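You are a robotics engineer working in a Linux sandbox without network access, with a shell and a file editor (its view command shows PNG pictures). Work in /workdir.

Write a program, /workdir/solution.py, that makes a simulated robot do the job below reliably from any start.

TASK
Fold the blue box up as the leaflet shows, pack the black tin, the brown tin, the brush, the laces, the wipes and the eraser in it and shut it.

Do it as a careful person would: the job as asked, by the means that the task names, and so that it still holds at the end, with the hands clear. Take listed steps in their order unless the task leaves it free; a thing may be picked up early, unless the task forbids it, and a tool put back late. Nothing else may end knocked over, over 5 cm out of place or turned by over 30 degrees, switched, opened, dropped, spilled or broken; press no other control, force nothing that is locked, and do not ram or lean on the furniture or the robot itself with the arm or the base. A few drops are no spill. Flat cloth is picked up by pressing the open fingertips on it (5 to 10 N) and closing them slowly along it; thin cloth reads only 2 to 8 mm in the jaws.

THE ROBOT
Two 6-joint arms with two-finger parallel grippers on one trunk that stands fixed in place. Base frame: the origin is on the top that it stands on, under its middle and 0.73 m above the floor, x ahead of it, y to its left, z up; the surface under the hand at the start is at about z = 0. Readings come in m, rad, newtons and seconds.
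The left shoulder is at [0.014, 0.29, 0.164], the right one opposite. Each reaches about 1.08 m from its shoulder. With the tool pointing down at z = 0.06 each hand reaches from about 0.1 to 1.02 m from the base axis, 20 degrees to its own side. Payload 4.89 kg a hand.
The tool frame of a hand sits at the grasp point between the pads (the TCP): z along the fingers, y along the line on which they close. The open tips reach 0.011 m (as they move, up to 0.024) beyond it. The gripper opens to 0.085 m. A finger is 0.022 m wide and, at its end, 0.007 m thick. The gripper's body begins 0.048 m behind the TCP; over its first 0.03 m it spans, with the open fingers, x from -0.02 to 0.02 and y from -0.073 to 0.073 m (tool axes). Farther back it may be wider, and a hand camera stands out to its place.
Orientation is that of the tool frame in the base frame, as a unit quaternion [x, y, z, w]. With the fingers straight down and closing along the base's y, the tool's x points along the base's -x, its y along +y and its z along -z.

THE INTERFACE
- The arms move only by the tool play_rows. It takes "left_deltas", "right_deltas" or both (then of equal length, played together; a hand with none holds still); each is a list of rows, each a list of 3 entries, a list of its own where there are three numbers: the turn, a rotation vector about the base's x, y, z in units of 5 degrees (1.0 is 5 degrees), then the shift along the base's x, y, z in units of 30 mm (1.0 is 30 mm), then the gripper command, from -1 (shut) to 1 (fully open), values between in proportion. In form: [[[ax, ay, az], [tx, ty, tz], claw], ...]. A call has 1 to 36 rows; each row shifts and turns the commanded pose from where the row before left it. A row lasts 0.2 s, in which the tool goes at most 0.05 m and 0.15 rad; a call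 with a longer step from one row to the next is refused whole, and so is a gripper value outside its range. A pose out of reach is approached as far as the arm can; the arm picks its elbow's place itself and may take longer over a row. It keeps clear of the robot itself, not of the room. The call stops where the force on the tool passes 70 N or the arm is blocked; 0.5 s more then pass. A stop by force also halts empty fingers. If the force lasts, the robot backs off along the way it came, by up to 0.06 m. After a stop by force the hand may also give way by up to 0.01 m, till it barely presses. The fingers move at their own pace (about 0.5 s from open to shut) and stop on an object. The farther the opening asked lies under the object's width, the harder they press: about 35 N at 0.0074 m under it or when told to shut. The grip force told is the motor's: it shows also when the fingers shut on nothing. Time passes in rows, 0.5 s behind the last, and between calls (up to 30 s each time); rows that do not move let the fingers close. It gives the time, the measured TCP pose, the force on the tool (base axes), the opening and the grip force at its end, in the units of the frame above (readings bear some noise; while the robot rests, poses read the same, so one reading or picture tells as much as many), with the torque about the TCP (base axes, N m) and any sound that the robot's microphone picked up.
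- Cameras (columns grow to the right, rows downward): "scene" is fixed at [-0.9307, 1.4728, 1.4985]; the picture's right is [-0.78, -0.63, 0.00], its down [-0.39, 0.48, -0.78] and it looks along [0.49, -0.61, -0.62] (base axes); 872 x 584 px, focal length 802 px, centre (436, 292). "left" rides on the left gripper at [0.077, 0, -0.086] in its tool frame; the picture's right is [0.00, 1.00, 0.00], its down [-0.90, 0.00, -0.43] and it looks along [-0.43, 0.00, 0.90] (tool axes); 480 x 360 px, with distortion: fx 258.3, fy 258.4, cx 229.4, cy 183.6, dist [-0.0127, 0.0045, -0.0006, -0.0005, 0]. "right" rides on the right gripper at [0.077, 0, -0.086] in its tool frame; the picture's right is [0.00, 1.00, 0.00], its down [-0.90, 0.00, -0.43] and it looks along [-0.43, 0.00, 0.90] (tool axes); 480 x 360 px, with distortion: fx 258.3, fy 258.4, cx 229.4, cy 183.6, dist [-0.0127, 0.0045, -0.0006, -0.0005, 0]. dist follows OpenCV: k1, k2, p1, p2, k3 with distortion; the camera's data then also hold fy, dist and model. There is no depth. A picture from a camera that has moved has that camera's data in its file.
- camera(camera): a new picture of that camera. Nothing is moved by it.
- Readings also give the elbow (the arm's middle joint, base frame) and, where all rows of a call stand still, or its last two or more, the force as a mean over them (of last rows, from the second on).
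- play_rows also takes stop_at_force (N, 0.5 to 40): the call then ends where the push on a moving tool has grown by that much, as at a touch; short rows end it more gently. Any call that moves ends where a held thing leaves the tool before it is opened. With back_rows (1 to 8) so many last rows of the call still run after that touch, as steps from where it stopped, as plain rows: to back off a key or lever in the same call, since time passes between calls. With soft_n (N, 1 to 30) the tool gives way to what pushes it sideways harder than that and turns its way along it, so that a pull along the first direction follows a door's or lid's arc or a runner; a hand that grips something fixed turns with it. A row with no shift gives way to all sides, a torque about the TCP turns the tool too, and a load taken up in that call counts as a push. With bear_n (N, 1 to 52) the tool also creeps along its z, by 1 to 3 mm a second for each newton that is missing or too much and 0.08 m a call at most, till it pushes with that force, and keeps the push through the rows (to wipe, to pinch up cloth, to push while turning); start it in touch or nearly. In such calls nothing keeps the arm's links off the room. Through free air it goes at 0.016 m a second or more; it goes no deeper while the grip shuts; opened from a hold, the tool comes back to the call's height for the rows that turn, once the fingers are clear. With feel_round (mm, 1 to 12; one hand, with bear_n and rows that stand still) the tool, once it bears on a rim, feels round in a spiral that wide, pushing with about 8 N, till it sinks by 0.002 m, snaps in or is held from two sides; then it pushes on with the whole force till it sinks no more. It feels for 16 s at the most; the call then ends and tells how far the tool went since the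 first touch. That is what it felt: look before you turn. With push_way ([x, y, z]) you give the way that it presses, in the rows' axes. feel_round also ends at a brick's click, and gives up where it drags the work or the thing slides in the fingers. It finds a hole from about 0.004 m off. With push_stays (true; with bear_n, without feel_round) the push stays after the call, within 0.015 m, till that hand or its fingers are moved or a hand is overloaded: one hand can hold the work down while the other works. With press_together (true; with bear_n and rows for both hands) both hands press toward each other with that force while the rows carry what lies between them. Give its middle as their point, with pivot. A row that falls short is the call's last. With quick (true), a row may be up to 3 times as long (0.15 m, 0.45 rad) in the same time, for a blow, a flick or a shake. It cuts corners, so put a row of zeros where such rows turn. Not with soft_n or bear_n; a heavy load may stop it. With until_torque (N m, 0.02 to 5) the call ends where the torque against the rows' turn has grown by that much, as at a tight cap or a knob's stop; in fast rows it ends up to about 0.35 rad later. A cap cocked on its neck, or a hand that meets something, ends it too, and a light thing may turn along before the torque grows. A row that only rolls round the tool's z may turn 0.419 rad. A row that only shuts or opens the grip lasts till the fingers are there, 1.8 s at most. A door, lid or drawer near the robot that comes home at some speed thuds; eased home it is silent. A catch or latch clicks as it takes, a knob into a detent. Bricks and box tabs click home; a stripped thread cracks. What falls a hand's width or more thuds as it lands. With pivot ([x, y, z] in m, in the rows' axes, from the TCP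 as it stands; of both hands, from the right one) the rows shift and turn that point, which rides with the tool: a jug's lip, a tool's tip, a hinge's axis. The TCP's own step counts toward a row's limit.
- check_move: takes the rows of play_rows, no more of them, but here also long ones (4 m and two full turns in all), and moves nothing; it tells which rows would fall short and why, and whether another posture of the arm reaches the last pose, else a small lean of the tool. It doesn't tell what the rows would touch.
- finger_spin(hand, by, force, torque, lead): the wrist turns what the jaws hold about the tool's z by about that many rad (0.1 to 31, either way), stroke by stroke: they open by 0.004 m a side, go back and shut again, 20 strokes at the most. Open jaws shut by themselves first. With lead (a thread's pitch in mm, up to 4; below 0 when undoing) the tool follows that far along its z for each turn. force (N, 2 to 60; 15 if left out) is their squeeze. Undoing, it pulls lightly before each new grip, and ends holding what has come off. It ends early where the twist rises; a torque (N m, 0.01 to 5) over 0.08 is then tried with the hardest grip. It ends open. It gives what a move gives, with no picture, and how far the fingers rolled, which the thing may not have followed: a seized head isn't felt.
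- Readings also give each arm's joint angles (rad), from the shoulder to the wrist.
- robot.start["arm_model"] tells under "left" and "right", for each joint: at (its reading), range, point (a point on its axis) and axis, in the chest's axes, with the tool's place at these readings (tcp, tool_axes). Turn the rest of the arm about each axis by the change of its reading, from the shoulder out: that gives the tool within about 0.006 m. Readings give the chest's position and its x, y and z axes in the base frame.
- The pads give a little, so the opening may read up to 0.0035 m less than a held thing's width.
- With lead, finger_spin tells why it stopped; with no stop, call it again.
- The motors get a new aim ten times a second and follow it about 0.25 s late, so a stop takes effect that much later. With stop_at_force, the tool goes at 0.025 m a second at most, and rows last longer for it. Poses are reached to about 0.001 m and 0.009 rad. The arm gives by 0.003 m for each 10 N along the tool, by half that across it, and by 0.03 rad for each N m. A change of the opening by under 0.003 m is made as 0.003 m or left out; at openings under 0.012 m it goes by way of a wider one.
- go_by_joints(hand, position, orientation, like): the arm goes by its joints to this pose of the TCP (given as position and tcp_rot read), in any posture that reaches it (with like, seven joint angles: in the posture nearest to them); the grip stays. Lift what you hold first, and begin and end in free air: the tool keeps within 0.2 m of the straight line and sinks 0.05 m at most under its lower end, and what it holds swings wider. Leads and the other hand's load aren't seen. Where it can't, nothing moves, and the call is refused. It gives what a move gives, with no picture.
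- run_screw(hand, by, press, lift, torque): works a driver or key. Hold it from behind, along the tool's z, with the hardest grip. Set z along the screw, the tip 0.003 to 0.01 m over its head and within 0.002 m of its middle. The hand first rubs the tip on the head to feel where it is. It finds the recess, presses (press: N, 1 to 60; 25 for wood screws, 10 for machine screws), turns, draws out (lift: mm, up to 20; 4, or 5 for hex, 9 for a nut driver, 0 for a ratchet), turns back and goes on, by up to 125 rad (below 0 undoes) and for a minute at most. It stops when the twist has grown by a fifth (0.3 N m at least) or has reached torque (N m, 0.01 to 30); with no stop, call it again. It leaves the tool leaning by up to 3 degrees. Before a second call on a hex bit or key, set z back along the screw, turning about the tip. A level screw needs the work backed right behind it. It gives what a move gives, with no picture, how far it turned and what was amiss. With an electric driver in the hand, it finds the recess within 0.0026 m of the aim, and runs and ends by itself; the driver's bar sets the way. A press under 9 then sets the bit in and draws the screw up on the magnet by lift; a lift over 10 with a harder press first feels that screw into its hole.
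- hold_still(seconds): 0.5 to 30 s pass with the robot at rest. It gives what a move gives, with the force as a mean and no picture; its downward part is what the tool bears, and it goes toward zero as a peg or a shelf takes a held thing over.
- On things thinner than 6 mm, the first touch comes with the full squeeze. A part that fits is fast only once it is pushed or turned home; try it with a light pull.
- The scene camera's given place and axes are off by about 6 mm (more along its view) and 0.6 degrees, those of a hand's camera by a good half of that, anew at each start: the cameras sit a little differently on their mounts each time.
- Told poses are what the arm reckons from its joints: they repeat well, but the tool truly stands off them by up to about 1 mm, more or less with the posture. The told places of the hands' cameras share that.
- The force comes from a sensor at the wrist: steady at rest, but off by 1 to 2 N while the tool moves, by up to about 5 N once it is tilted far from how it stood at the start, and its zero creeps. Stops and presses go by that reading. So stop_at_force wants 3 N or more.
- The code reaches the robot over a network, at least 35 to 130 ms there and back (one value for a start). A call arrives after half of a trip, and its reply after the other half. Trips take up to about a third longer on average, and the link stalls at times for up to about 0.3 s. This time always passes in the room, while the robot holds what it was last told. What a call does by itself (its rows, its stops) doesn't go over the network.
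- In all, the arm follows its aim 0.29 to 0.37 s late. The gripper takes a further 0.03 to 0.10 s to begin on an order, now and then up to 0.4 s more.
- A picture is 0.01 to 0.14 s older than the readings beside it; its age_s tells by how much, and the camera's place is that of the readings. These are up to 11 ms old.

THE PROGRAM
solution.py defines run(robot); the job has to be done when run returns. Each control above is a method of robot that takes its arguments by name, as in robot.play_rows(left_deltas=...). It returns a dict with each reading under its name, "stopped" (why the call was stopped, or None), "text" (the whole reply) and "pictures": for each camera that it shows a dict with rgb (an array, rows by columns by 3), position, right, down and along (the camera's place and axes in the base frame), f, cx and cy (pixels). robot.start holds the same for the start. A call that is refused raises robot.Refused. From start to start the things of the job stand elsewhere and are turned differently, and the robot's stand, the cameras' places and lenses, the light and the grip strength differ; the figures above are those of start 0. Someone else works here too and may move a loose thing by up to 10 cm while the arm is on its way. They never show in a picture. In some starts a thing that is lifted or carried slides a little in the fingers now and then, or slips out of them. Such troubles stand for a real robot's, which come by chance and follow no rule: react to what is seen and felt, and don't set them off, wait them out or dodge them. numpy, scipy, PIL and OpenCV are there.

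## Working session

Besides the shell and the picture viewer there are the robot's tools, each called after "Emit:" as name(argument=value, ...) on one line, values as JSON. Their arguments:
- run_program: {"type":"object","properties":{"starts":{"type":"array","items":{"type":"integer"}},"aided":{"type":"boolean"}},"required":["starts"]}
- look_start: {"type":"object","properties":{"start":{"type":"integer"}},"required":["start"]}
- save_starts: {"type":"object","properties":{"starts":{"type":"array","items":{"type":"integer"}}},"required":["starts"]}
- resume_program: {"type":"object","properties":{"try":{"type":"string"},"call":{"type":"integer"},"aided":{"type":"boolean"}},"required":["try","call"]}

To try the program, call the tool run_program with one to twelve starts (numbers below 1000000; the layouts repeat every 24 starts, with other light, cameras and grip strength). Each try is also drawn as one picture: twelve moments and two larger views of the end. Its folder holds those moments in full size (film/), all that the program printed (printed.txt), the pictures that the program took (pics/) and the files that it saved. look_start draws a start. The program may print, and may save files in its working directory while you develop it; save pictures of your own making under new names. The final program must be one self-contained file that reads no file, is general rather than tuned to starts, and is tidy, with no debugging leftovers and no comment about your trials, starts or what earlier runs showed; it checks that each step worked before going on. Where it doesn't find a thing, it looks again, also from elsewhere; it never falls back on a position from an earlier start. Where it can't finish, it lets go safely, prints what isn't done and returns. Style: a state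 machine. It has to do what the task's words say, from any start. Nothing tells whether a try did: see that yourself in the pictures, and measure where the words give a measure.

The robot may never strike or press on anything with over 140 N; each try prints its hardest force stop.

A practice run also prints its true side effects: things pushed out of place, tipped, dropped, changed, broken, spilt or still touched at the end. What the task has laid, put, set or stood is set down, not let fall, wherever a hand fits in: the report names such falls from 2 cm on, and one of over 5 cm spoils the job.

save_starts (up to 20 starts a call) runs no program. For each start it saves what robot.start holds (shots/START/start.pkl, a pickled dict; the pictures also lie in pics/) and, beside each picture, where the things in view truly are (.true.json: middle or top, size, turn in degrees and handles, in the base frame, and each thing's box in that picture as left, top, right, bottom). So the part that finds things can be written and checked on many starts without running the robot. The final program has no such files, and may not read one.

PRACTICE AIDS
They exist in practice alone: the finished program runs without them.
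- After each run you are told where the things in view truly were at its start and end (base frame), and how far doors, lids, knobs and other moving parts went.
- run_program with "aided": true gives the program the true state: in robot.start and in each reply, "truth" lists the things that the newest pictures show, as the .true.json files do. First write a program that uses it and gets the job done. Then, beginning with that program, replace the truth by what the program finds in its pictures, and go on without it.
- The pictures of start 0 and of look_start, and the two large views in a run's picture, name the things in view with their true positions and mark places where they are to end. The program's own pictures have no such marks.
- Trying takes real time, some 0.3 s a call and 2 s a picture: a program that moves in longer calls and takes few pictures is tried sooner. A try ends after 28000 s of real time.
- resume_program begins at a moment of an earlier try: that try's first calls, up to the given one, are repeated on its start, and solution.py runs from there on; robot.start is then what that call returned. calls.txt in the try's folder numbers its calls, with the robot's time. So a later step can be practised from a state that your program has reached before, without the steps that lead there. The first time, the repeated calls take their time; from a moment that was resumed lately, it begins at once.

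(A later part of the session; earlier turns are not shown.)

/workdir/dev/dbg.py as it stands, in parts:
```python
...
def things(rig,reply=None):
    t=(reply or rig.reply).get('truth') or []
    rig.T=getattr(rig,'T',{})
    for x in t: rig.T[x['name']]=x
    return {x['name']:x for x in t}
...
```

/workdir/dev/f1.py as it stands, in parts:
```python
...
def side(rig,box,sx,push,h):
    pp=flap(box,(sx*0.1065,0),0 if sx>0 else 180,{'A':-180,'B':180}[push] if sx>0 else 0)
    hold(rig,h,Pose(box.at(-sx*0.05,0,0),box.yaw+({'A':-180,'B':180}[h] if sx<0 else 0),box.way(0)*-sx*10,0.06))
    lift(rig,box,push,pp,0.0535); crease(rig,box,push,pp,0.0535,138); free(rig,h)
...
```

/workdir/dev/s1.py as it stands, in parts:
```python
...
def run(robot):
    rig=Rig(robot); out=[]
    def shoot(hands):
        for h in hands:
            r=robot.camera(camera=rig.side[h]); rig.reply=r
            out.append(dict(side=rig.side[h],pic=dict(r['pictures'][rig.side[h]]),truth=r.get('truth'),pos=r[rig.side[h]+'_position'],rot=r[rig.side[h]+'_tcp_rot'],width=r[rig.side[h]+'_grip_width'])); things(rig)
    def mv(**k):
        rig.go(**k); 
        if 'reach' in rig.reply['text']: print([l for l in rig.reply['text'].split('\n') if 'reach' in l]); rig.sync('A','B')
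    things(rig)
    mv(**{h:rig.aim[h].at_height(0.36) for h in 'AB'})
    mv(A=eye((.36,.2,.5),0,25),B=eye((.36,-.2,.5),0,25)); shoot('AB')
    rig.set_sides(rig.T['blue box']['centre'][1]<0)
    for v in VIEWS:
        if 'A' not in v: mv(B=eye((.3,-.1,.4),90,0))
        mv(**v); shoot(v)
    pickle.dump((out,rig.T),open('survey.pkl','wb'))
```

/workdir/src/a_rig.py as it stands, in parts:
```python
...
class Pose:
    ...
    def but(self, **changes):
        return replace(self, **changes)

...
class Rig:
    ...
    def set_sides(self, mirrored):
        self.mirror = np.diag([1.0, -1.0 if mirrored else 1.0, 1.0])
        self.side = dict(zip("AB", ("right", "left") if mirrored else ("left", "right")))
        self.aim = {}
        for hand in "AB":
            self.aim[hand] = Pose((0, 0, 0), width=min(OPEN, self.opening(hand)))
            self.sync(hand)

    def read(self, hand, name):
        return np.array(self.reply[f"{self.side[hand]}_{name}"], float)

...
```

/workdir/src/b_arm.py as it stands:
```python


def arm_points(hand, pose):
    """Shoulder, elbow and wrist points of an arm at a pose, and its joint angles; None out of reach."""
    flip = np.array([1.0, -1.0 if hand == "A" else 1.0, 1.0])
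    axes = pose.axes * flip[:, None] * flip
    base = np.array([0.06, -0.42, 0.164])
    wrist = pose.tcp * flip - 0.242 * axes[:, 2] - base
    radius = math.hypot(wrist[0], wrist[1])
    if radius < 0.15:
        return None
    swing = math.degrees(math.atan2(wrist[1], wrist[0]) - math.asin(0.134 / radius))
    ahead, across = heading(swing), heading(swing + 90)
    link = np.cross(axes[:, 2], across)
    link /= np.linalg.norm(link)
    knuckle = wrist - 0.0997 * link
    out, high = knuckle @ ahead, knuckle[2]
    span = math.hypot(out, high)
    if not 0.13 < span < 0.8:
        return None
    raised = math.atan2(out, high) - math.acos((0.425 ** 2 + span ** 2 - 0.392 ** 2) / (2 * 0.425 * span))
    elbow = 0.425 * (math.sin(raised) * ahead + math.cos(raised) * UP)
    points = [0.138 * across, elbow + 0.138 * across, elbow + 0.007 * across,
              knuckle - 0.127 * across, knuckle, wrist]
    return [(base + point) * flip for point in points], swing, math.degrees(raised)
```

Emit:
run_program(starts=[0,1,2,3,4,5,6,7,8,9,10,11], aided=true)

```text
start 0: the program crashed; ended at 3 s after 3 calls; force stops 0; side effects: none; picture: runs/050_start0/film.png
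truly, at the start (base frame, m): blue box middle [0.109, 0.234, 0.002], turned -3.0 degrees; black tin middle [0.142, -0.034, 0.011], turned 91.0 degrees; brown tin middle [0.181, -0.202, 0.011], turned 78.0 degrees; brush middle [0.04, -0.164, 0.012], turned 104.0 degrees; laces middle [0.312, 0.073, 0.009], turned -51.0 degrees; wipes middle [0.165, -0.287, 0.01], turned 71.0 degrees; eraser middle [0.246, -0.071, 0.009], turned 2.0 degrees; leaflet middle [0.596, 0.155, 0.133], turned -93.0 degrees; finished boot middle [0.637, -0.36, 0.045], turned -82.0 degrees; blue box right front ear middle [0.237, 0.115, 0.002], turned to -0.0 degrees (shut 90.0, open 0.0)
truly, at the end (base frame, m): blue box middle [0.109, 0.234, 0.002], turned -3.0 degrees; black tin middle [0.142, -0.034, 0.011], turned 91.0 degrees; blue box inside top [0.109, 0.235, 0.003], turned -3.0 degrees; brown tin middle [0.181, -0.202, 0.011], turned 78.0 degrees; brush middle [0.04, -0.164, 0.012], turned 104.0 degrees; laces middle [0.312, 0.073, 0.009], turned -51.0 degrees; wipes middle [0.165, -0.287, 0.01], turned 71.0 degrees; eraser middle [0.246, -0.071, 0.009], turned 2.0 degrees; leaflet middle [0.596, 0.155, 0.133], turned -93.0 degrees; blue box right side middle [0.242, 0.227, 0.002], turned to 0.0 degrees (shut 90.0, open 0.0); blue box right front ear middle [0.237, 0.115, 0.002], turned to -0.0 degrees (shut 90.0, open 0.0); blue box right back ear middle [0.248, 0.34, 0.002], turned to 0.0 degrees (shut 90.0, open 0.0)
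truly, parts that move: blue box right front ear turns from 90 (shut) to 0 (open) degrees: -0 at the start, -0 to -0 on the way, -0 at the end; blue box right side turns from 90 (shut) to 0 (open) degrees: 0 at the start, 0 to 0 on the way, 0 at the end; blue box right back ear turns from 90 (shut) to 0 (open) degrees: 0 at the start, 0 to 0 on the way, 0 at the end
Traceback (most recent call last):
  File "solution.py", line 262, in run
    mv(A=eye((.36,.2,.5),0,25),B=eye((.36,-.2,.5),0,25)); shoot('AB')
                                                          ~~~~~^^^^^^
  File "solution.py", line 256, in shoot
    out.append(dict(side=rig.side[h],pic=dict(r['pictures'][rig.side[h]]),truth=r.get('truth'),pos=r[rig.side[h]+'_position'],rot=r[rig.side[h]+'_tcp_rot'],width=r[rig.side[h]+'_grip_width'])); things(rig)
                                                                                                   ~^^^^^^^^^^^^^^^^^^^^^^^^^
KeyError: 'left_position'

start 1: the program crashed; ended at 4 s after 3 calls; force stops 0; side effects: none; picture: runs/050_start1/film.png
truly, at the start (base frame, m): blue box middle [0.233, -0.122, 0.002], turned -172.0 degrees; black tin middle [0.279, 0.171, 0.011], turned -30.0 degrees; blue box inside top [0.233, -0.124, 0.003], turned -172.0 degrees; brown tin middle [0.19, 0.247, 0.011], turned 170.0 degrees; brush middle [0.269, 0.328, 0.012], turned 156.0 degrees; laces middle [0.019, 0.128, 0.009], turned 82.0 degrees; wipes middle [0.153, 0.163, 0.01], turned -164.0 degrees; eraser middle [0.381, 0.14, 0.009], turned -50.0 degrees; blue box left front ear middle [0.349, 0.007, 0.002], turned to -0.0 degrees (shut 90.0, open 0.0); blue box left side middle [0.365, -0.104, 0.002], turned to 0.0 degrees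 (shut 90.0, open 0.0); blue box left back ear middle [0.38, -0.216, 0.002], turned to 0.0 degrees (shut 90.0, open 0.0); blue box front wall middle [0.218, -0.01, 0.002], turned to -0.0 degrees (shut 90.0, open 0.0); blue box wall top middle [0.214, 0.02, 0.002], turned to -0.0 degrees (shut 90.0, open 0.0); blue box inner wall middle [0.21, 0.049, 0.002], turned to -0.0 degrees (shut 90.0, open 0.0); blue box back wall middle [0.248, -0.234, 0.002], turned to -0.0 degrees (shut 90.0, open 0.0)
truly, at the end (base frame, m): blue box middle [0.233, -0.122, 0.002], turned -172.0 degrees; black tin middle [0.279, 0.171, 0.011], turned -30.0 degrees; blue box inside top [0.233, -0.124, 0.003], turned -172.0 degrees; brown tin middle [0.19, 0.247, 0.011], turned 170.0 degrees; brush middle [0.269, 0.328, 0.012], turned 156.0 degrees; laces middle [0.019, 0.128, 0.009], turned 82.0 degrees; wipes middle [0.153, 0.163, 0.01], turned -164.0 degrees; eraser middle [0.381, 0.14, 0.009], turned -50.0 degrees; blue box left back ear middle [0.38, -0.216, 0.002], turned to 0.0 degrees (shut 90.0, open 0.0); blue box left side middle [0.365, -0.104, 0.002], turned to 0.0 degrees (shut 90.0, open 0.0); blue box left lid wing middle [0.384, -0.328, 0.002], turned to 0.0 degrees (shut 90.0, open 0.0); blue box back wall middle [0.248, -0.234, 0.002], turned to -0.0 degrees (shut 90.0, open 0.0); blue box lid middle [0.262, -0.341, 0.002], turned to 0.0 degrees (shut 90.0, open 0.0); blue box left front ear middle [0.349, 0.007, 0.002], turned to -0.0 degrees (shut 90.0, open 0.0)
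truly, parts that move: blue box left front ear turns from 90 (shut) to 0 (open) degrees: -0 at the start, -0 to -0 on the way, -0 at the end; blue box left side turns from 90 (shut) to 0 (open) degrees: 0 at the start, 0 to 0 on the way, 0 at the end; blue box left back ear turns from 90 (shut) to 0 (open) degrees: 0 at the start, 0 to 0 on the way, 0 at the end; blue box front wall turns from 90 (shut) to 0 (open) degrees: -0 at the start, -0 to -0 on the way, -0 at the end; blue box wall top turns from 90 (shut) to 0 (open) degrees: -0 at the start, -0 to -0 on the way, -0 at the end; blue box inner wall turns from 90 (shut) to 0 (open) degrees: -0 at the start, -0 to -0 on the way, -0 at the end; blue box back wall turns from 90 (shut) to 0 (open) degrees: -0 at the start, -0 to -0 on the way, -0 at the end; blue box left lid wing turns from 90 (shut) to 0 (open) degrees: 0 at the start, 0 to 0 on the way, 0 at the end
Traceback (most recent call last):
  File "solution.py", line 262, in run
    mv(A=eye((.36,.2,.5),0,25),B=eye((.36,-.2,.5),0,25)); shoot('AB')
                                                          ~~~~~^^^^^^
  File "solution.py", line 256, in shoot
    out.append(dict(side=rig.side[h],pic=dict(r['pictures'][rig.side[h]]),truth=r.get('truth'),pos=r[rig.side[h]+'_position'],rot=r[rig.side[h]+'_tcp_rot'],width=r[rig.side[h]+'_grip_width'])); things(rig)
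                                                                                                   ~^^^^^^^^^^^^^^^^^^^^^^^^^
KeyError: 'left_position'

start 2: the program crashed; ended at 3 s after 3 calls; force stops 0; side effects: none; picture: runs/050_start2/film.png
truly, at the start (base frame, m): blue box middle [0.181, 0.17, 0.002], turned 0.0 degrees; black tin middle [0.187, -0.179, 0.011], turned -166.0 degrees; blue box inside top [0.181, 0.172, 0.003], turned 0.0 degrees; brown tin middle [0.232, -0.334, 0.011], turned -106.0 degrees; brush middle [0.049, -0.154, 0.012], turned 82.0 degrees; laces middle [0.123, -0.073, 0.009], turned -4.0 degrees; wipes middle [0.337, -0.199, 0.01], turned 3.0 degrees; eraser middle [0.298, -0.104, 0.009], turned 123.0 degrees; finished boot middle [0.637, -0.46, 0.045], turned -82.0 degrees; leaflet middle [0.447, 0.245, 0.133], turned -89.0 degrees; blue box right front ear middle [0.315, 0.059, 0.002], turned to -0.0 degrees (shut 90.0, open 0.0); blue box right side middle [0.314, 0.171, 0.002], turned to 0.0 degrees (shut 90.0, open 0.0); blue box right back ear middle [0.313, 0.284, 0.002], turned to 0.0 degrees (shut 90.0, open 0.0)
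truly, at the end (base frame, m): blue box middle [0.181, 0.17, 0.002], turned 0.0 degrees; black tin middle [0.187, -0.179, 0.011], turned -166.0 degrees; blue box inside top [0.181, 0.172, 0.003], turned 0.0 degrees; brown tin middle [0.232, -0.334, 0.011], turned -106.0 degrees; brush middle [0.049, -0.154, 0.012], turned 82.0 degrees; laces middle [0.123, -0.073, 0.009], turned -4.0 degrees; wipes middle [0.337, -0.199, 0.01], turned 3.0 degrees; eraser middle [0.298, -0.104, 0.009], turned 123.0 degrees; leaflet middle [0.447, 0.245, 0.133], turned -89.0 degrees; blue box right side middle [0.314, 0.171, 0.002], turned to 0.0 degrees (shut 90.0, open 0.0); blue box right back ear middle [0.313, 0.284, 0.002], turned to 0.0 degrees (shut 90.0, open 0.0); blue box right front ear middle [0.315, 0.059, 0.002], turned to -0.0 degrees (shut 90.0, open 0.0); blue box right lid wing middle [0.302, 0.396, 0.002], turned to 0.0 degrees (shut 90.0, open 0.0)
truly, parts that move: blue box right front ear turns from 90 (shut) to 0 (open) degrees: -0 at the start, -0 to -0 on the way, -0 at the end; blue box right side turns from 90 (shut) to 0 (open) degrees: 0 at the start, 0 to 0 on the way, 0 at the end; blue box right back ear turns from 90 (shut) to 0 (open) degrees: 0 at the start, 0 to 0 on the way, 0 at the end; blue box right lid wing turns from 90 (shut) to 0 (open) degrees: 0 at the start, 0 to 0 on the way, 0 at the end
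Traceback (most recent call last):
  File "solution.py", line 262, in run
    mv(A=eye((.36,.2,.5),0,25),B=eye((.36,-.2,.5),0,25)); shoot('AB')
                                                          ~~~~~^^^^^^
  File "solution.py", line 256, in shoot
    out.append(dict(side=rig.side[h],pic=dict(r['pictures'][rig.side[h]]),truth=r.get('truth'),pos=r[rig.side[h]+'_position'],rot=r[rig.side[h]+'_tcp_rot'],width=r[rig.side[h]+'_grip_width'])); things(rig)
                                                                                                   ~^^^^^^^^^^^^^^^^^^^^^^^^^
KeyError: 'left_position'

start 3: the program crashed; ended at 4 s after 3 calls; force stops 0; side effects: none; picture: runs/050_start3/film.png
truly, at the start (base frame, m): blue box middle [0.104, 0.184, 0.002], turned -8.0 degrees; black tin middle [0.074, -0.107, 0.011], turned 138.0 degrees; blue box inside top [0.104, 0.185, 0.003], turned -8.0 degrees; brown tin middle [0.043, -0.225, 0.011], turned -31.0 degrees; brush middle [0.239, -0.119, 0.012], turned -162.0 degrees; wipes middle [0.267, -0.026, 0.01], turned -78.0 degrees; leaflet middle [0.462, 0.26, 0.133], turned -98.0 degrees; finished boot middle [0.637, -0.36, 0.045], turned -82.0 degrees; leaflet middle [0.644, -0.78, 0.133], turned -90.0 degrees; blue box right front ear middle [0.22, 0.054, 0.002], turned to -0.0 degrees (shut 90.0, open 0.0); blue box right side middle [0.236, 0.166, 0.002], turned to 0.0 degrees (shut 90.0, open 0.0)
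truly, at the end (base frame, m): blue box middle [0.104, 0.184, 0.002], turned -8.0 degrees; black tin middle [0.074, -0.107, 0.011], turned 138.0 degrees; blue box inside top [0.104, 0.185, 0.003], turned -8.0 degrees; brown tin middle [0.043, -0.225, 0.011], turned -31.0 degrees; brush middle [0.239, -0.119, 0.012], turned -162.0 degrees; laces middle [0.227, -0.233, 0.009], turned 111.0 degrees; wipes middle [0.267, -0.026, 0.01], turned -78.0 degrees; eraser middle [0.341, -0.084, 0.009], turned -124.0 degrees; leaflet middle [0.462, 0.26, 0.133], turned -98.0 degrees; blue box right side middle [0.236, 0.166, 0.002], turned to 0.0 degrees (shut 90.0, open 0.0); blue box right back ear middle [0.251, 0.277, 0.002], turned to 0.0 degrees (shut 90.0, open 0.0); blue box right front ear middle [0.22, 0.054, 0.002], turned to -0.0 degrees (shut 90.0, open 0.0)
truly, parts that move: blue box right front ear turns from 90 (shut) to 0 (open) degrees: -0 at the start, -0 to -0 on the way, -0 at the end; blue box right side turns from 90 (shut) to 0 (open) degrees: 0 at the start, 0 to 0 on the way, 0 at the end; blue box right back ear turns from 90 (shut) to 0 (open) degrees: 0 at the start, 0 to 0 on the way, 0 at the end
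Traceback (most recent call last):
  File "solution.py", line 262, in run
    mv(A=eye((.36,.2,.5),0,25),B=eye((.36,-.2,.5),0,25)); shoot('AB')
                                                          ~~~~~^^^^^^
  File "solution.py", line 256, in shoot
    out.append(dict(side=rig.side[h],pic=dict(r['pictures'][rig.side[h]]),truth=r.get('truth'),pos=r[rig.side[h]+'_position'],rot=r[rig.side[h]+'_tcp_rot'],width=r[rig.side[h]+'_grip_width'])); things(rig)
                                                                                                   ~^^^^^^^^^^^^^^^^^^^^^^^^^
KeyError: 'left_position'

start 4: the program crashed; ended at 3 s after 3 calls; force stops 0; side effects: none; picture: runs/050_start4/film.png
truly, at the start (base frame, m): blue box middle [0.128, 0.231, 0.002], turned 14.0 degrees; black tin middle [0.181, -0.053, 0.011], turned -160.0 degrees; brown tin middle [0.355, 0.066, 0.011], turned -156.0 degrees; brush middle [0.09, -0.074, 0.012], turned -78.0 degrees; laces middle [0.026, -0.193, 0.009], turned -35.0 degrees; wipes middle [0.279, -0.067, 0.01], turned -164.0 degrees; eraser middle [0.193, -0.154, 0.009], turned -116.0 degrees; leaflet middle [0.451, 0.359, 0.133], turned -83.0 degrees; finished boot middle [0.637, -0.36, 0.045], turned -82.0 degrees
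truly, at the end (base frame, m): blue box middle [0.128, 0.231, 0.002], turned 14.0 degrees; black tin middle [0.181, -0.053, 0.011], turned -160.0 degrees; blue box inside top [0.127, 0.233, 0.003], turned 14.0 degrees; brown tin middle [0.355, 0.066, 0.011], turned -156.0 degrees; brush middle [0.09, -0.074, 0.012], turned -78.0 degrees; laces middle [0.026, -0.193, 0.009], turned -35.0 degrees; wipes middle [0.279, -0.067, 0.01], turned -164.0 degrees; eraser middle [0.193, -0.154, 0.009], turned -116.0 degrees; leaflet middle [0.451, 0.359, 0.133], turned -83.0 degrees; blue box right front ear middle [0.284, 0.154, 0.002], turned to -0.0 degrees (shut 90.0, open 0.0); blue box right side middle [0.257, 0.264, 0.002], turned to 0.0 degrees (shut 90.0, open 0.0)
truly, parts that move: blue box right side turns from 90 (shut) to 0 (open) degrees: 0 at the start, 0 to 0 on the way, 0 at the end; blue box right front ear turns from 90 (shut) to 0 (open) degrees: -0 at the start, -0 to -0 on the way, -0 at the end
Traceback (most recent call last):
  File "solution.py", line 262, in run
    mv(A=eye((.36,.2,.5),0,25),B=eye((.36,-.2,.5),0,25)); shoot('AB')
                                                          ~~~~~^^^^^^
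  File "solution.py", line 256, in shoot
    out.append(dict(side=rig.side[h],pic=dict(r['pictures'][rig.side[h]]),truth=r.get('truth'),pos=r[rig.side[h]+'_position'],rot=r[rig.side[h]+'_tcp_rot'],width=r[rig.side[h]+'_grip_width'])); things(rig)
                                                                                                   ~^^^^^^^^^^^^^^^^^^^^^^^^^
KeyError: 'left_position'

start 5: the program crashed; ended at 4 s after 3 calls; force stops 0; side effects: none; picture: runs/050_start5/film.png
truly, at the start (base frame, m): blue box middle [0.155, 0.188, 0.002], turned 5.0 degrees; black tin middle [0.051, -0.129, 0.011], turned 94.0 degrees; blue box inside top [0.155, 0.19, 0.003], turned 5.0 degrees; brown tin middle [0.149, -0.15, 0.011], turned -151.0 degrees; brush middle [0.329, -0.116, 0.012], turned -80.0 degrees; laces middle [0.167, -0.266, 0.009], turned 16.0 degrees; wipes middle [0.053, -0.261, 0.01], turned 86.0 degrees; eraser middle [0.385, -0.269, 0.009], turned -48.0 degrees; finished boot middle [0.637, -0.46, 0.045], turned -82.0 degrees; leaflet middle [0.539, 0.161, 0.133], turned -95.0 degrees; blue box right front ear middle [0.297, 0.087, 0.002], turned to -0.0 degrees (shut 90.0, open 0.0); blue box right side middle [0.288, 0.199, 0.002], turned to 0.0 degrees (shut 90.0, open 0.0); blue box inner wall middle [0.169, 0.016, 0.002], turned to -0.0 degrees (shut 90.0, open 0.0); blue box wall top middle [0.167, 0.046, 0.002], turned to -0.0 degrees (shut 90.0, open 0.0); blue box front wall middle [0.164, 0.075, 0.002], turned to -0.0 degrees (shut 90.0, open 0.0)
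truly, at the end (base frame, m): blue box middle [0.155, 0.188, 0.002], turned 5.0 degrees; black tin middle [0.051, -0.129, 0.011], turned 94.0 degrees; blue box inside top [0.155, 0.19, 0.003], turned 5.0 degrees; brown tin middle [0.149, -0.15, 0.011], turned -151.0 degrees; brush middle [0.329, -0.116, 0.012], turned -80.0 degrees; laces middle [0.167, -0.266, 0.009], turned 16.0 degrees; wipes middle [0.053, -0.261, 0.01], turned 86.0 degrees; eraser middle [0.385, -0.269, 0.009], turned -48.0 degrees; leaflet middle [0.539, 0.161, 0.133], turned -95.0 degrees; blue box right side middle [0.288, 0.199, 0.002], turned to 0.0 degrees (shut 90.0, open 0.0); blue box right front ear middle [0.297, 0.087, 0.002], turned to -0.0 degrees (shut 90.0, open 0.0); blue box right back ear middle [0.279, 0.311, 0.002], turned to 0.0 degrees (shut 90.0, open 0.0)
truly, parts that move: blue box right front ear turns from 90 (shut) to 0 (open) degrees: -0 at the start, -0 to -0 on the way, -0 at the end; blue box right side turns from 90 (shut) to 0 (open) degrees: 0 at the start, 0 to 0 on the way, 0 at the end; blue box inner wall turns from 90 (shut) to 0 (open) degrees: -0 at the start, -0 to -0 on the way, -0 at the end; blue box wall top turns from 90 (shut) to 0 (open) degrees: -0 at the start, -0 to -0 on the way, -0 at the end; blue box front wall turns from 90 (shut) to 0 (open) degrees: -0 at the start, -0 to -0 on the way, -0 at the end; blue box right back ear turns from 90 (shut) to 0 (open) degrees: 0 at the start, 0 to 0 on the way, 0 at the end
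Traceback (most recent call last):
  File "solution.py", line 262, in run
    mv(A=eye((.36,.2,.5),0,25),B=eye((.36,-.2,.5),0,25)); shoot('AB')
                                                          ~~~~~^^^^^^
  File "solution.py", line 256, in shoot
    out.append(dict(side=rig.side[h],pic=dict(r['pictures'][rig.side[h]]),truth=r.get('truth'),pos=r[rig.side[h]+'_position'],rot=r[rig.side[h]+'_tcp_rot'],width=r[rig.side[h]+'_grip_width'])); things(rig)
                                                                                                   ~^^^^^^^^^^^^^^^^^^^^^^^^^
KeyError: 'left_position'

start 6: the program crashed; ended at 5 s after 3 calls; force stops 0; side effects: none; picture: runs/050_start6/film.png
truly, at the start (base frame, m): blue box middle [0.156, 0.175, 0.002], turned -1.0 degrees; black tin middle [0.035, -0.136, 0.011], turned -90.0 degrees; brown tin middle [0.24, -0.32, 0.011], turned -28.0 degrees; brush middle [0.126, -0.299, 0.012], turned -20.0 degrees; laces middle [0.365, -0.105, 0.009], turned -35.0 degrees; wipes middle [0.175, -0.162, 0.01], turned -161.0 degrees; eraser middle [0.269, -0.21, 0.009], turned 75.0 degrees; leaflet middle [0.434, 0.273, 0.133], turned -85.0 degrees; blue box right side middle [0.289, 0.172, 0.002], turned to 0.0 degrees (shut 90.0, open 0.0); leaflet middle [0.644, -0.88, 0.133], turned -90.0 degrees
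truly, at the end (base frame, m): blue box middle [0.156, 0.175, 0.002], turned -1.0 degrees; black tin middle [0.035, -0.136, 0.011], turned -90.0 degrees; blue box inside top [0.156, 0.177, 0.003], turned -1.0 degrees; brown tin middle [0.24, -0.32, 0.011], turned -28.0 degrees; brush middle [0.126, -0.299, 0.012], turned -20.0 degrees; laces middle [0.365, -0.105, 0.009], turned -35.0 degrees; wipes middle [0.175, -0.162, 0.01], turned -161.0 degrees; eraser middle [0.269, -0.21, 0.009], turned 75.0 degrees; leaflet middle [0.434, 0.273, 0.133], turned -85.0 degrees; blue box right side middle [0.289, 0.172, 0.002], turned to 0.0 degrees (shut 90.0, open 0.0); blue box right back ear middle [0.291, 0.284, 0.002], turned to 0.0 degrees (shut 90.0, open 0.0); blue box right front ear middle [0.286, 0.059, 0.002], turned to -0.0 degrees (shut 90.0, open 0.0); blue box right lid wing middle [0.284, 0.397, 0.002], turned to 0.0 degrees (shut 90.0, open 0.0)
truly, parts that move: blue box right side turns from 90 (shut) to 0 (open) degrees: 0 at the start, 0 to 0 on the way, 0 at the end; blue box right lid wing turns from 90 (shut) to 0 (open) degrees: 0 at the start, 0 to 0 on the way, 0 at the end; blue box right back ear turns from 90 (shut) to 0 (open) degrees: 0 at the start, 0 to 0 on the way, 0 at the end; blue box right front ear turns from 90 (shut) to 0 (open) degrees: -0 at the start, -0 to -0 on the way, -0 at the end
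Traceback (most recent call last):
  File "solution.py", line 262, in run
    mv(A=eye((.36,.2,.5),0,25),B=eye((.36,-.2,.5),0,25)); shoot('AB')
                                                          ~~~~~^^^^^^
  File "solution.py", line 256, in shoot
    out.append(dict(side=rig.side[h],pic=dict(r['pictures'][rig.side[h]]),truth=r.get('truth'),pos=r[rig.side[h]+'_position'],rot=r[rig.side[h]+'_tcp_rot'],width=r[rig.side[h]+'_grip_width'])); things(rig)
                                                                                                   ~^^^^^^^^^^^^^^^^^^^^^^^^^
KeyError: 'left_position'

start 7: the program crashed; ended at 4 s after 3 calls; force stops 0; side effects: none; picture: runs/050_start7/film.png
truly, at the start (base frame, m): blue box middle [0.094, 0.224, 0.002], turned 1.0 degrees; black tin middle [0.036, -0.098, 0.011], turned -100.0 degrees; brown tin middle [0.141, -0.071, 0.011], turned 85.0 degrees; brush middle [0.252, -0.245, 0.012], turned 23.0 degrees; laces middle [0.172, -0.156, 0.009], turned 157.0 degrees; wipes middle [0.233, -0.025, 0.01], turned -105.0 degrees; eraser middle [0.044, -0.2, 0.009], turned 0.0 degrees; leaflet middle [0.481, 0.305, 0.133], turned -90.0 degrees; finished boot middle [0.637, -0.36, 0.045], turned -82.0 degrees
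truly, at the end (base frame, m): blue box middle [0.094, 0.224, 0.002], turned 1.0 degrees; black tin middle [0.036, -0.098, 0.011], turned -100.0 degrees; blue box inside top [0.094, 0.226, 0.003], turned 1.0 degrees; brown tin middle [0.141, -0.071, 0.011], turned 85.0 degrees; brush middle [0.252, -0.245, 0.012], turned 23.0 degrees; laces middle [0.172, -0.156, 0.009], turned 157.0 degrees; wipes middle [0.233, -0.025, 0.01], turned -105.0 degrees; eraser middle [0.044, -0.2, 0.009], turned 0.0 degrees; leaflet middle [0.481, 0.305, 0.133], turned -90.0 degrees; blue box right side middle [0.227, 0.227, 0.002], turned to 0.0 degrees (shut 90.0, open 0.0); blue box right front ear middle [0.229, 0.114, 0.002], turned to -0.0 degrees (shut 90.0, open 0.0); blue box right back ear middle [0.225, 0.339, 0.002], turned to 0.0 degrees (shut 90.0, open 0.0)
truly, parts that move: blue box right side turns from 90 (shut) to 0 (open) degrees: 0 at the start, 0 to 0 on the way, 0 at the end; blue box right back ear turns from 90 (shut) to 0 (open) degrees: 0 at the start, 0 to 0 on the way, 0 at the end; blue box right front ear turns from 90 (shut) to 0 (open) degrees: -0 at the start, -0 to -0 on the way, -0 at the end
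Traceback (most recent call last):
  File "solution.py", line 262, in run
    mv(A=eye((.36,.2,.5),0,25),B=eye((.36,-.2,.5),0,25)); shoot('AB')
                                                          ~~~~~^^^^^^
  File "solution.py", line 256, in shoot
    out.append(dict(side=rig.side[h],pic=dict(r['pictures'][rig.side[h]]),truth=r.get('truth'),pos=r[rig.side[h]+'_position'],rot=r[rig.side[h]+'_tcp_rot'],width=r[rig.side[h]+'_grip_width'])); things(rig)
                                                                                                   ~^^^^^^^^^^^^^^^^^^^^^^^^^
KeyError: 'left_position'

start 8: the program crashed; ended at 5 s after 3 calls; force stops 0; side effects: none; picture: runs/050_start8/film.png
truly, at the start (base frame, m): blue box middle [0.084, 0.159, 0.002], turned 4.0 degrees; black tin middle [0.221, -0.139, 0.011], turned 114.0 degrees; blue box inside top [0.084, 0.161, 0.003], turned 4.0 degrees; brown tin middle [0.074, -0.104, 0.011], turned -14.0 degrees; brush middle [0.083, -0.211, 0.012], turned 13.0 degrees; laces middle [0.34, -0.191, 0.009], turned -39.0 degrees; wipes middle [0.252, -0.251, 0.01], turned 65.0 degrees; eraser middle [0.171, -0.342, 0.009], turned -129.0 degrees; leaflet middle [0.523, 0.189, 0.133], turned -79.0 degrees; blue box right front ear middle [0.224, 0.055, 0.002], turned to -0.0 degrees (shut 90.0, open 0.0); leaflet middle [0.644, -0.88, 0.133], turned -90.0 degrees; blue box right side middle [0.217, 0.167, 0.002], turned to 0.0 degrees (shut 90.0, open 0.0)
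truly, at the end (base frame, m): blue box middle [0.084, 0.159, 0.002], turned 4.0 degrees; black tin middle [0.221, -0.139, 0.011], turned 114.0 degrees; blue box inside top [0.084, 0.161, 0.003], turned 4.0 degrees; brown tin middle [0.074, -0.104, 0.011], turned -14.0 degrees; brush middle [0.083, -0.211, 0.012], turned 13.0 degrees; laces middle [0.34, -0.191, 0.009], turned -39.0 degrees; wipes middle [0.252, -0.251, 0.01], turned 65.0 degrees; eraser middle [0.171, -0.342, 0.009], turned -129.0 degrees; leaflet middle [0.523, 0.189, 0.133], turned -79.0 degrees; blue box right side middle [0.217, 0.167, 0.002], turned to 0.0 degrees (shut 90.0, open 0.0); blue box right back ear middle [0.21, 0.28, 0.002], turned to 0.0 degrees (shut 90.0, open 0.0); blue box right front ear middle [0.224, 0.055, 0.002], turned to -0.0 degrees (shut 90.0, open 0.0)
truly, parts that move: blue box right front ear turns from 90 (shut) to 0 (open) degrees: -0 at the start, -0 to -0 on the way, -0 at the end; blue box right side turns from 90 (shut) to 0 (open) degrees: 0 at the start, 0 to 0 on the way, 0 at the end; blue box right back ear turns from 90 (shut) to 0 (open) degrees: 0 at the start, 0 to 0 on the way, 0 at the end
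Traceback (most recent call last):
  File "solution.py", line 262, in run
    mv(A=eye((.36,.2,.5),0,25),B=eye((.36,-.2,.5),0,25)); shoot('AB')
                                                          ~~~~~^^^^^^
  File "solution.py", line 256, in shoot
    out.append(dict(side=rig.side[h],pic=dict(r['pictures'][rig.side[h]]),truth=r.get('truth'),pos=r[rig.side[h]+'_position'],rot=r[rig.side[h]+'_tcp_rot'],width=r[rig.side[h]+'_grip_width'])); things(rig)
                                                                                                   ~^^^^^^^^^^^^^^^^^^^^^^^^^
KeyError: 'left_position'

start 9: the program crashed; ended at 4 s after 3 calls; force stops 0; side effects: none; picture: runs/050_start9/film.png
truly, at the start (base frame, m): blue box middle [0.104, 0.196, 0.002], turned -17.0 degrees; black tin middle [0.115, -0.241, 0.011], turned -121.0 degrees; brown tin middle [0.369, -0.205, 0.011], turned -139.0 degrees; brush middle [0.162, -0.128, 0.012], turned 14.0 degrees; laces middle [0.238, -0.05, 0.009], turned 141.0 degrees; eraser middle [0.255, -0.207, 0.009], turned 85.0 degrees; finished boot middle [0.637, -0.36, 0.045], turned -82.0 degrees; leaflet middle [0.502, 0.264, 0.133], turned -92.0 degrees; leaflet middle [0.644, -0.78, 0.133], turned -90.0 degrees
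truly, at the end (base frame, m): blue box middle [0.104, 0.196, 0.002], turned -17.0 degrees; black tin middle [0.115, -0.241, 0.011], turned -121.0 degrees; blue box inside top [0.104, 0.197, 0.003], turned -17.0 degrees; brown tin middle [0.369, -0.205, 0.011], turned -139.0 degrees; brush middle [0.162, -0.128, 0.012], turned 14.0 degrees; laces middle [0.238, -0.05, 0.009], turned 141.0 degrees; wipes middle [0.36, -0.056, 0.01], turned -73.0 degrees; eraser middle [0.255, -0.207, 0.009], turned 85.0 degrees; leaflet middle [0.502, 0.264, 0.133], turned -92.0 degrees; blue box right back ear middle [0.263, 0.266, 0.002], turned to 0.0 degrees (shut 90.0, open 0.0); blue box right side middle [0.231, 0.158, 0.002], turned to 0.0 degrees (shut 90.0, open 0.0); blue box right lid wing middle [0.285, 0.376, 0.002], turned to 0.0 degrees (shut 90.0, open 0.0)
truly, parts that move: blue box right back ear turns from 90 (shut) to 0 (open) degrees: 0 at the start, 0 to 0 on the way, 0 at the end; blue box right side turns from 90 (shut) to 0 (open) degrees: 0 at the start, 0 to 0 on the way, 0 at the end; blue box right lid wing turns from 90 (shut) to 0 (open) degrees: 0 at the start, 0 to 0 on the way, 0 at the end
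Traceback (most recent call last):
  File "solution.py", line 262, in run
    mv(A=eye((.36,.2,.5),0,25),B=eye((.36,-.2,.5),0,25)); shoot('AB')
                                                          ~~~~~^^^^^^
  File "solution.py", line 256, in shoot
    out.append(dict(side=rig.side[h],pic=dict(r['pictures'][rig.side[h]]),truth=r.get('truth'),pos=r[rig.side[h]+'_position'],rot=r[rig.side[h]+'_tcp_rot'],width=r[rig.side[h]+'_grip_width'])); things(rig)
                                                                                                   ~^^^^^^^^^^^^^^^^^^^^^^^^^
KeyError: 'left_position'

start 10: the program crashed; ended at 3 s after 3 calls; force stops 0; side effects: none; picture: runs/050_start10/film.png
truly, at the start (base frame, m): blue box middle [0.161, 0.227, 0.002], turned -23.0 degrees; black tin middle [0.096, -0.03, 0.011], turned -118.0 degrees; blue box inside top [0.162, 0.228, 0.003], turned -23.0 degrees; brown tin middle [0.286, -0.197, 0.011], turned 37.0 degrees; brush middle [0.087, -0.136, 0.012], turned -178.0 degrees; laces middle [0.223, -0.051, 0.009], turned 98.0 degrees; wipes middle [0.192, -0.148, 0.01], turned 36.0 degrees; eraser middle [0.406, -0.102, 0.009], turned 126.0 degrees; leaflet middle [0.493, 0.163, 0.133], turned -88.0 degrees; finished boot middle [0.637, -0.36, 0.045], turned -82.0 degrees; blue box right back ear middle [0.328, 0.279, 0.002], turned to 0.0 degrees (shut 90.0, open 0.0); blue box right side middle [0.284, 0.175, 0.002], turned to 0.0 degrees (shut 90.0, open 0.0); blue box right lid wing middle [0.362, 0.386, 0.002], turned to 0.0 degrees (shut 90.0, open 0.0); blue box right front ear middle [0.24, 0.071, 0.002], turned to -0.0 degrees (shut 90.0, open 0.0)
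truly, at the end (base frame, m): blue box middle [0.161, 0.227, 0.002], turned -23.0 degrees; black tin middle [0.096, -0.03, 0.011], turned -118.0 degrees; blue box inside top [0.162, 0.228, 0.003], turned -23.0 degrees; brown tin middle [0.286, -0.197, 0.011], turned 37.0 degrees; brush middle [0.087, -0.136, 0.012], turned -178.0 degrees; laces middle [0.223, -0.051, 0.009], turned 98.0 degrees; wipes middle [0.192, -0.148, 0.01], turned 36.0 degrees; eraser middle [0.406, -0.102, 0.009], turned 126.0 degrees; leaflet middle [0.493, 0.163, 0.133], turned -88.0 degrees; blue box right back ear middle [0.328, 0.279, 0.002], turned to 0.0 degrees (shut 90.0, open 0.0); blue box right side middle [0.284, 0.175, 0.002], turned to 0.0 degrees (shut 90.0, open 0.0); blue box right lid wing middle [0.362, 0.386, 0.002], turned to 0.0 degrees (shut 90.0, open 0.0); blue box right front ear middle [0.24, 0.071, 0.002], turned to -0.0 degrees (shut 90.0, open 0.0)
truly, parts that move: blue box right back ear turns from 90 (shut) to 0 (open) degrees: 0 at the start, 0 to 0 on the way, 0 at the end; blue box right side turns from 90 (shut) to 0 (open) degrees: 0 at the start, 0 to 0 on the way, 0 at the end; blue box right lid wing turns from 90 (shut) to 0 (open) degrees: 0 at the start, 0 to 0 on the way, 0 at the end; blue box right front ear turns from 90 (shut) to 0 (open) degrees: -0 at the start, -0 to -0 on the way, -0 at the end
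Traceback (most recent call last):
  File "solution.py", line 262, in run
    mv(A=eye((.36,.2,.5),0,25),B=eye((.36,-.2,.5),0,25)); shoot('AB')
                                                          ~~~~~^^^^^^
  File "solution.py", line 256, in shoot
    out.append(dict(side=rig.side[h],pic=dict(r['pictures'][rig.side[h]]),truth=r.get('truth'),pos=r[rig.side[h]+'_position'],rot=r[rig.side[h]+'_tcp_rot'],width=r[rig.side[h]+'_grip_width'])); things(rig)
                                                                                                   ~^^^^^^^^^^^^^^^^^^^^^^^^^
KeyError: 'left_position'

start 11: the program crashed; ended at 4 s after 3 calls; force stops 0; side effects: none; picture: runs/050_start11/film.png
truly, at the start (base frame, m): blue box middle [0.175, 0.167, 0.002], turned 20.0 degrees; black tin middle [0.406, -0.26, 0.011], turned -58.0 degrees; brown tin middle [0.202, -0.092, 0.011], turned 23.0 degrees; brush middle [0.044, -0.134, 0.012], turned -67.0 degrees; laces middle [0.313, -0.072, 0.009], turned -48.0 degrees; wipes middle [0.212, -0.297, 0.01], turned -91.0 degrees; eraser middle [0.305, -0.168, 0.009], turned 135.0 degrees; leaflet middle [0.579, 0.094, 0.133], turned -77.0 degrees; finished boot middle [0.637, -0.46, 0.045], turned -82.0 degrees; blue box inner wall middle [0.233, 0.004, 0.002], turned to -0.0 degrees (shut 90.0, open 0.0); blue box wall top middle [0.223, 0.032, 0.002], turned to -0.0 degrees (shut 90.0, open 0.0); blue box front wall middle [0.213, 0.06, 0.002], turned to -0.0 degrees (shut 90.0, open 0.0)
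truly, at the end (base frame, m): blue box middle [0.175, 0.167, 0.002], turned 20.0 degrees; black tin middle [0.406, -0.26, 0.011], turned -58.0 degrees; blue box inside top [0.174, 0.168, 0.003], turned 20.0 degrees; brown tin middle [0.202, -0.092, 0.011], turned 23.0 degrees; brush middle [0.044, -0.134, 0.012], turned -67.0 degrees; laces middle [0.313, -0.072, 0.009], turned -48.0 degrees; wipes middle [0.212, -0.297, 0.01], turned -91.0 degrees; eraser middle [0.305, -0.168, 0.009], turned 135.0 degrees; leaflet middle [0.579, 0.094, 0.133], turned -77.0 degrees; blue box right side middle [0.3, 0.212, 0.002], turned to 0.0 degrees (shut 90.0, open 0.0); blue box right front ear middle [0.338, 0.106, 0.002], turned to -0.0 degrees (shut 90.0, open 0.0); blue box right back ear middle [0.261, 0.318, 0.002], turned to 0.0 degrees (shut 90.0, open 0.0)
truly, parts that move: blue box inner wall turns from 90 (shut) to 0 (open) degrees: -0 at the start, -0 to -0 on the way, -0 at the end; blue box wall top turns from 90 (shut) to 0 (open) degrees: -0 at the start, -0 to -0 on the way, -0 at the end; blue box front wall turns from 90 (shut) to 0 (open) degrees: -0 at the start, -0 to -0 on the way, -0 at the end; blue box right side turns from 90 (shut) to 0 (open) degrees: 0 at the start, 0 to 0 on the way, 0 at the end; blue box right front ear turns from 90 (shut) to 0 (open) degrees: -0 at the start, -0 to -0 on the way, -0 at the end; blue box right back ear turns from 90 (shut) to 0 (open) degrees: 0 at the start, 0 to 0 on the way, 0 at the end
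Traceback (most recent call last):
  File "solution.py", line 262, in run
    mv(A=eye((.36,.2,.5),0,25),B=eye((.36,-.2,.5),0,25)); shoot('AB')
                                                          ~~~~~^^^^^^
  File "solution.py", line 256, in shoot
    out.append(dict(side=rig.side[h],pic=dict(r['pictures'][rig.side[h]]),truth=r.get('truth'),pos=r[rig.side[h]+'_position'],rot=r[rig.side[h]+'_tcp_rot'],width=r[rig.side[h]+'_grip_width'])); things(rig)
                                                                                                   ~^^^^^^^^^^^^^^^^^^^^^^^^^
KeyError: 'left_position'
```

```bash
cd /workdir
python - <<'EOF'
s=open('dev/s1.py').read()
s=s.replace("r=robot.camera(camera=rig.side[h]); rig.reply=r","r=robot.camera(camera=rig.side[h]); q=rig.reply").replace("pos=r[","pos=q[").replace("rot=r[","rot=q[").replace("width=r[","width=q[").replace("])); things(rig)","])); things(rig,r)")
s=s.replace("rig.set_sides(rig.T['blue box']['centre'][1]<0)","rig.set_sides(rig.T['blue box']['centre'][1]<0); rig.aim={h:p.but(width=0) for h,p in rig.aim.items()}")
open('dev/s1.py','w').write(s)
EOF
cat src/a_rig.py src/b_arm.py dev/dbg.py dev/s1.py > solution.py; rm -rf runs/050_*
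```

```text
(no output)
```

Emit:
run_program(starts=[17], aided=true)

```text
start 17: the program ran to its end; ended at 23 s after 16 calls; force stops 0; side effects: none; picture: runs/051_start17/film.png
truly, at the start (base frame, m): blue box middle [0.169, 0.181, 0.002], turned 12.0 degrees; black tin middle [0.013, -0.116, 0.011], turned -105.0 degrees; blue box inside top [0.168, 0.183, 0.003], turned 12.0 degrees; brown tin middle [0.187, -0.377, 0.011], turned -171.0 degrees; brush middle [0.122, -0.193, 0.012], turned 174.0 degrees; laces middle [0.146, -0.29, 0.009], turned 12.0 degrees; wipes middle [0.295, -0.131, 0.01], turned 137.0 degrees; eraser middle [0.418, -0.186, 0.009], turned -140.0 degrees; leaflet middle [0.56, 0.1, 0.133], turned -84.0 degrees; blue box right front ear middle [0.323, 0.1, 0.002], turned to -0.0 degrees (shut 90.0, open 0.0); leaflet middle [0.644, -0.88, 0.133], turned -90.0 degrees
truly, at the end (base frame, m): blue box middle [0.169, 0.181, 0.002], turned 12.0 degrees; black tin middle [0.013, -0.116, 0.011], turned -105.0 degrees; blue box inside top [0.168, 0.183, 0.003], turned 12.0 degrees; brown tin middle [0.187, -0.377, 0.011], turned -171.0 degrees; brush middle [0.122, -0.193, 0.012], turned 174.0 degrees; laces middle [0.146, -0.29, 0.009], turned 12.0 degrees; wipes middle [0.295, -0.131, 0.01], turned 137.0 degrees; eraser middle [0.418, -0.186, 0.009], turned -140.0 degrees; blue box right back ear middle [0.274, 0.32, 0.002], turned to 0.0 degrees (shut 90.0, open 0.0); blue box right side middle [0.299, 0.21, 0.002], turned to 0.0 degrees (shut 90.0, open 0.0); leaflet middle [0.56, 0.1, 0.133], turned -84.0 degrees; blue box right lid wing middle [0.24, 0.427, 0.002], turned to 0.0 degrees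 (shut 90.0, open 0.0); blue box right front ear middle [0.323, 0.1, 0.002], turned to -0.0 degrees (shut 90.0, open 0.0); blue box back wall middle [0.144, 0.292, 0.002], turned to -0.0 degrees (shut 90.0, open 0.0); finished boot middle [0.637, -0.46, 0.045], turned -82.0 degrees; blue box lid middle [0.121, 0.397, 0.002], turned to 0.0 degrees (shut 90.0, open 0.0)
truly, parts that move: blue box right front ear turns from 90 (shut) to 0 (open) degrees: -0 at the start, -0 to -0 on the way, -0 at the end; blue box right side turns from 90 (shut) to 0 (open) degrees: 0 at the start, 0 to 0 on the way, 0 at the end; blue box right back ear turns from 90 (shut) to 0 (open) degrees: 0 at the start, 0 to 0 on the way, 0 at the end; blue box front wall turns from 90 (shut) to 0 (open) degrees: -0 at the start, -0 to -0 on the way, -0 at the end; blue box wall top turns from 90 (shut) to 0 (open) degrees: -0 at the start, -0 to -0 on the way, -0 at the end; blue box back wall turns from 90 (shut) to 0 (open) degrees: -0 at the start, -0 to -0 on the way, -0 at the end; blue box inner wall turns from 90 (shut) to 0 (open) degrees: -0 at the start, -0 to -0 on the way, -0 at the end; blue box left side turns from 90 (shut) to 0 (open) degrees: 0 at the start, 0 to 0 on the way, 0 at the end
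```

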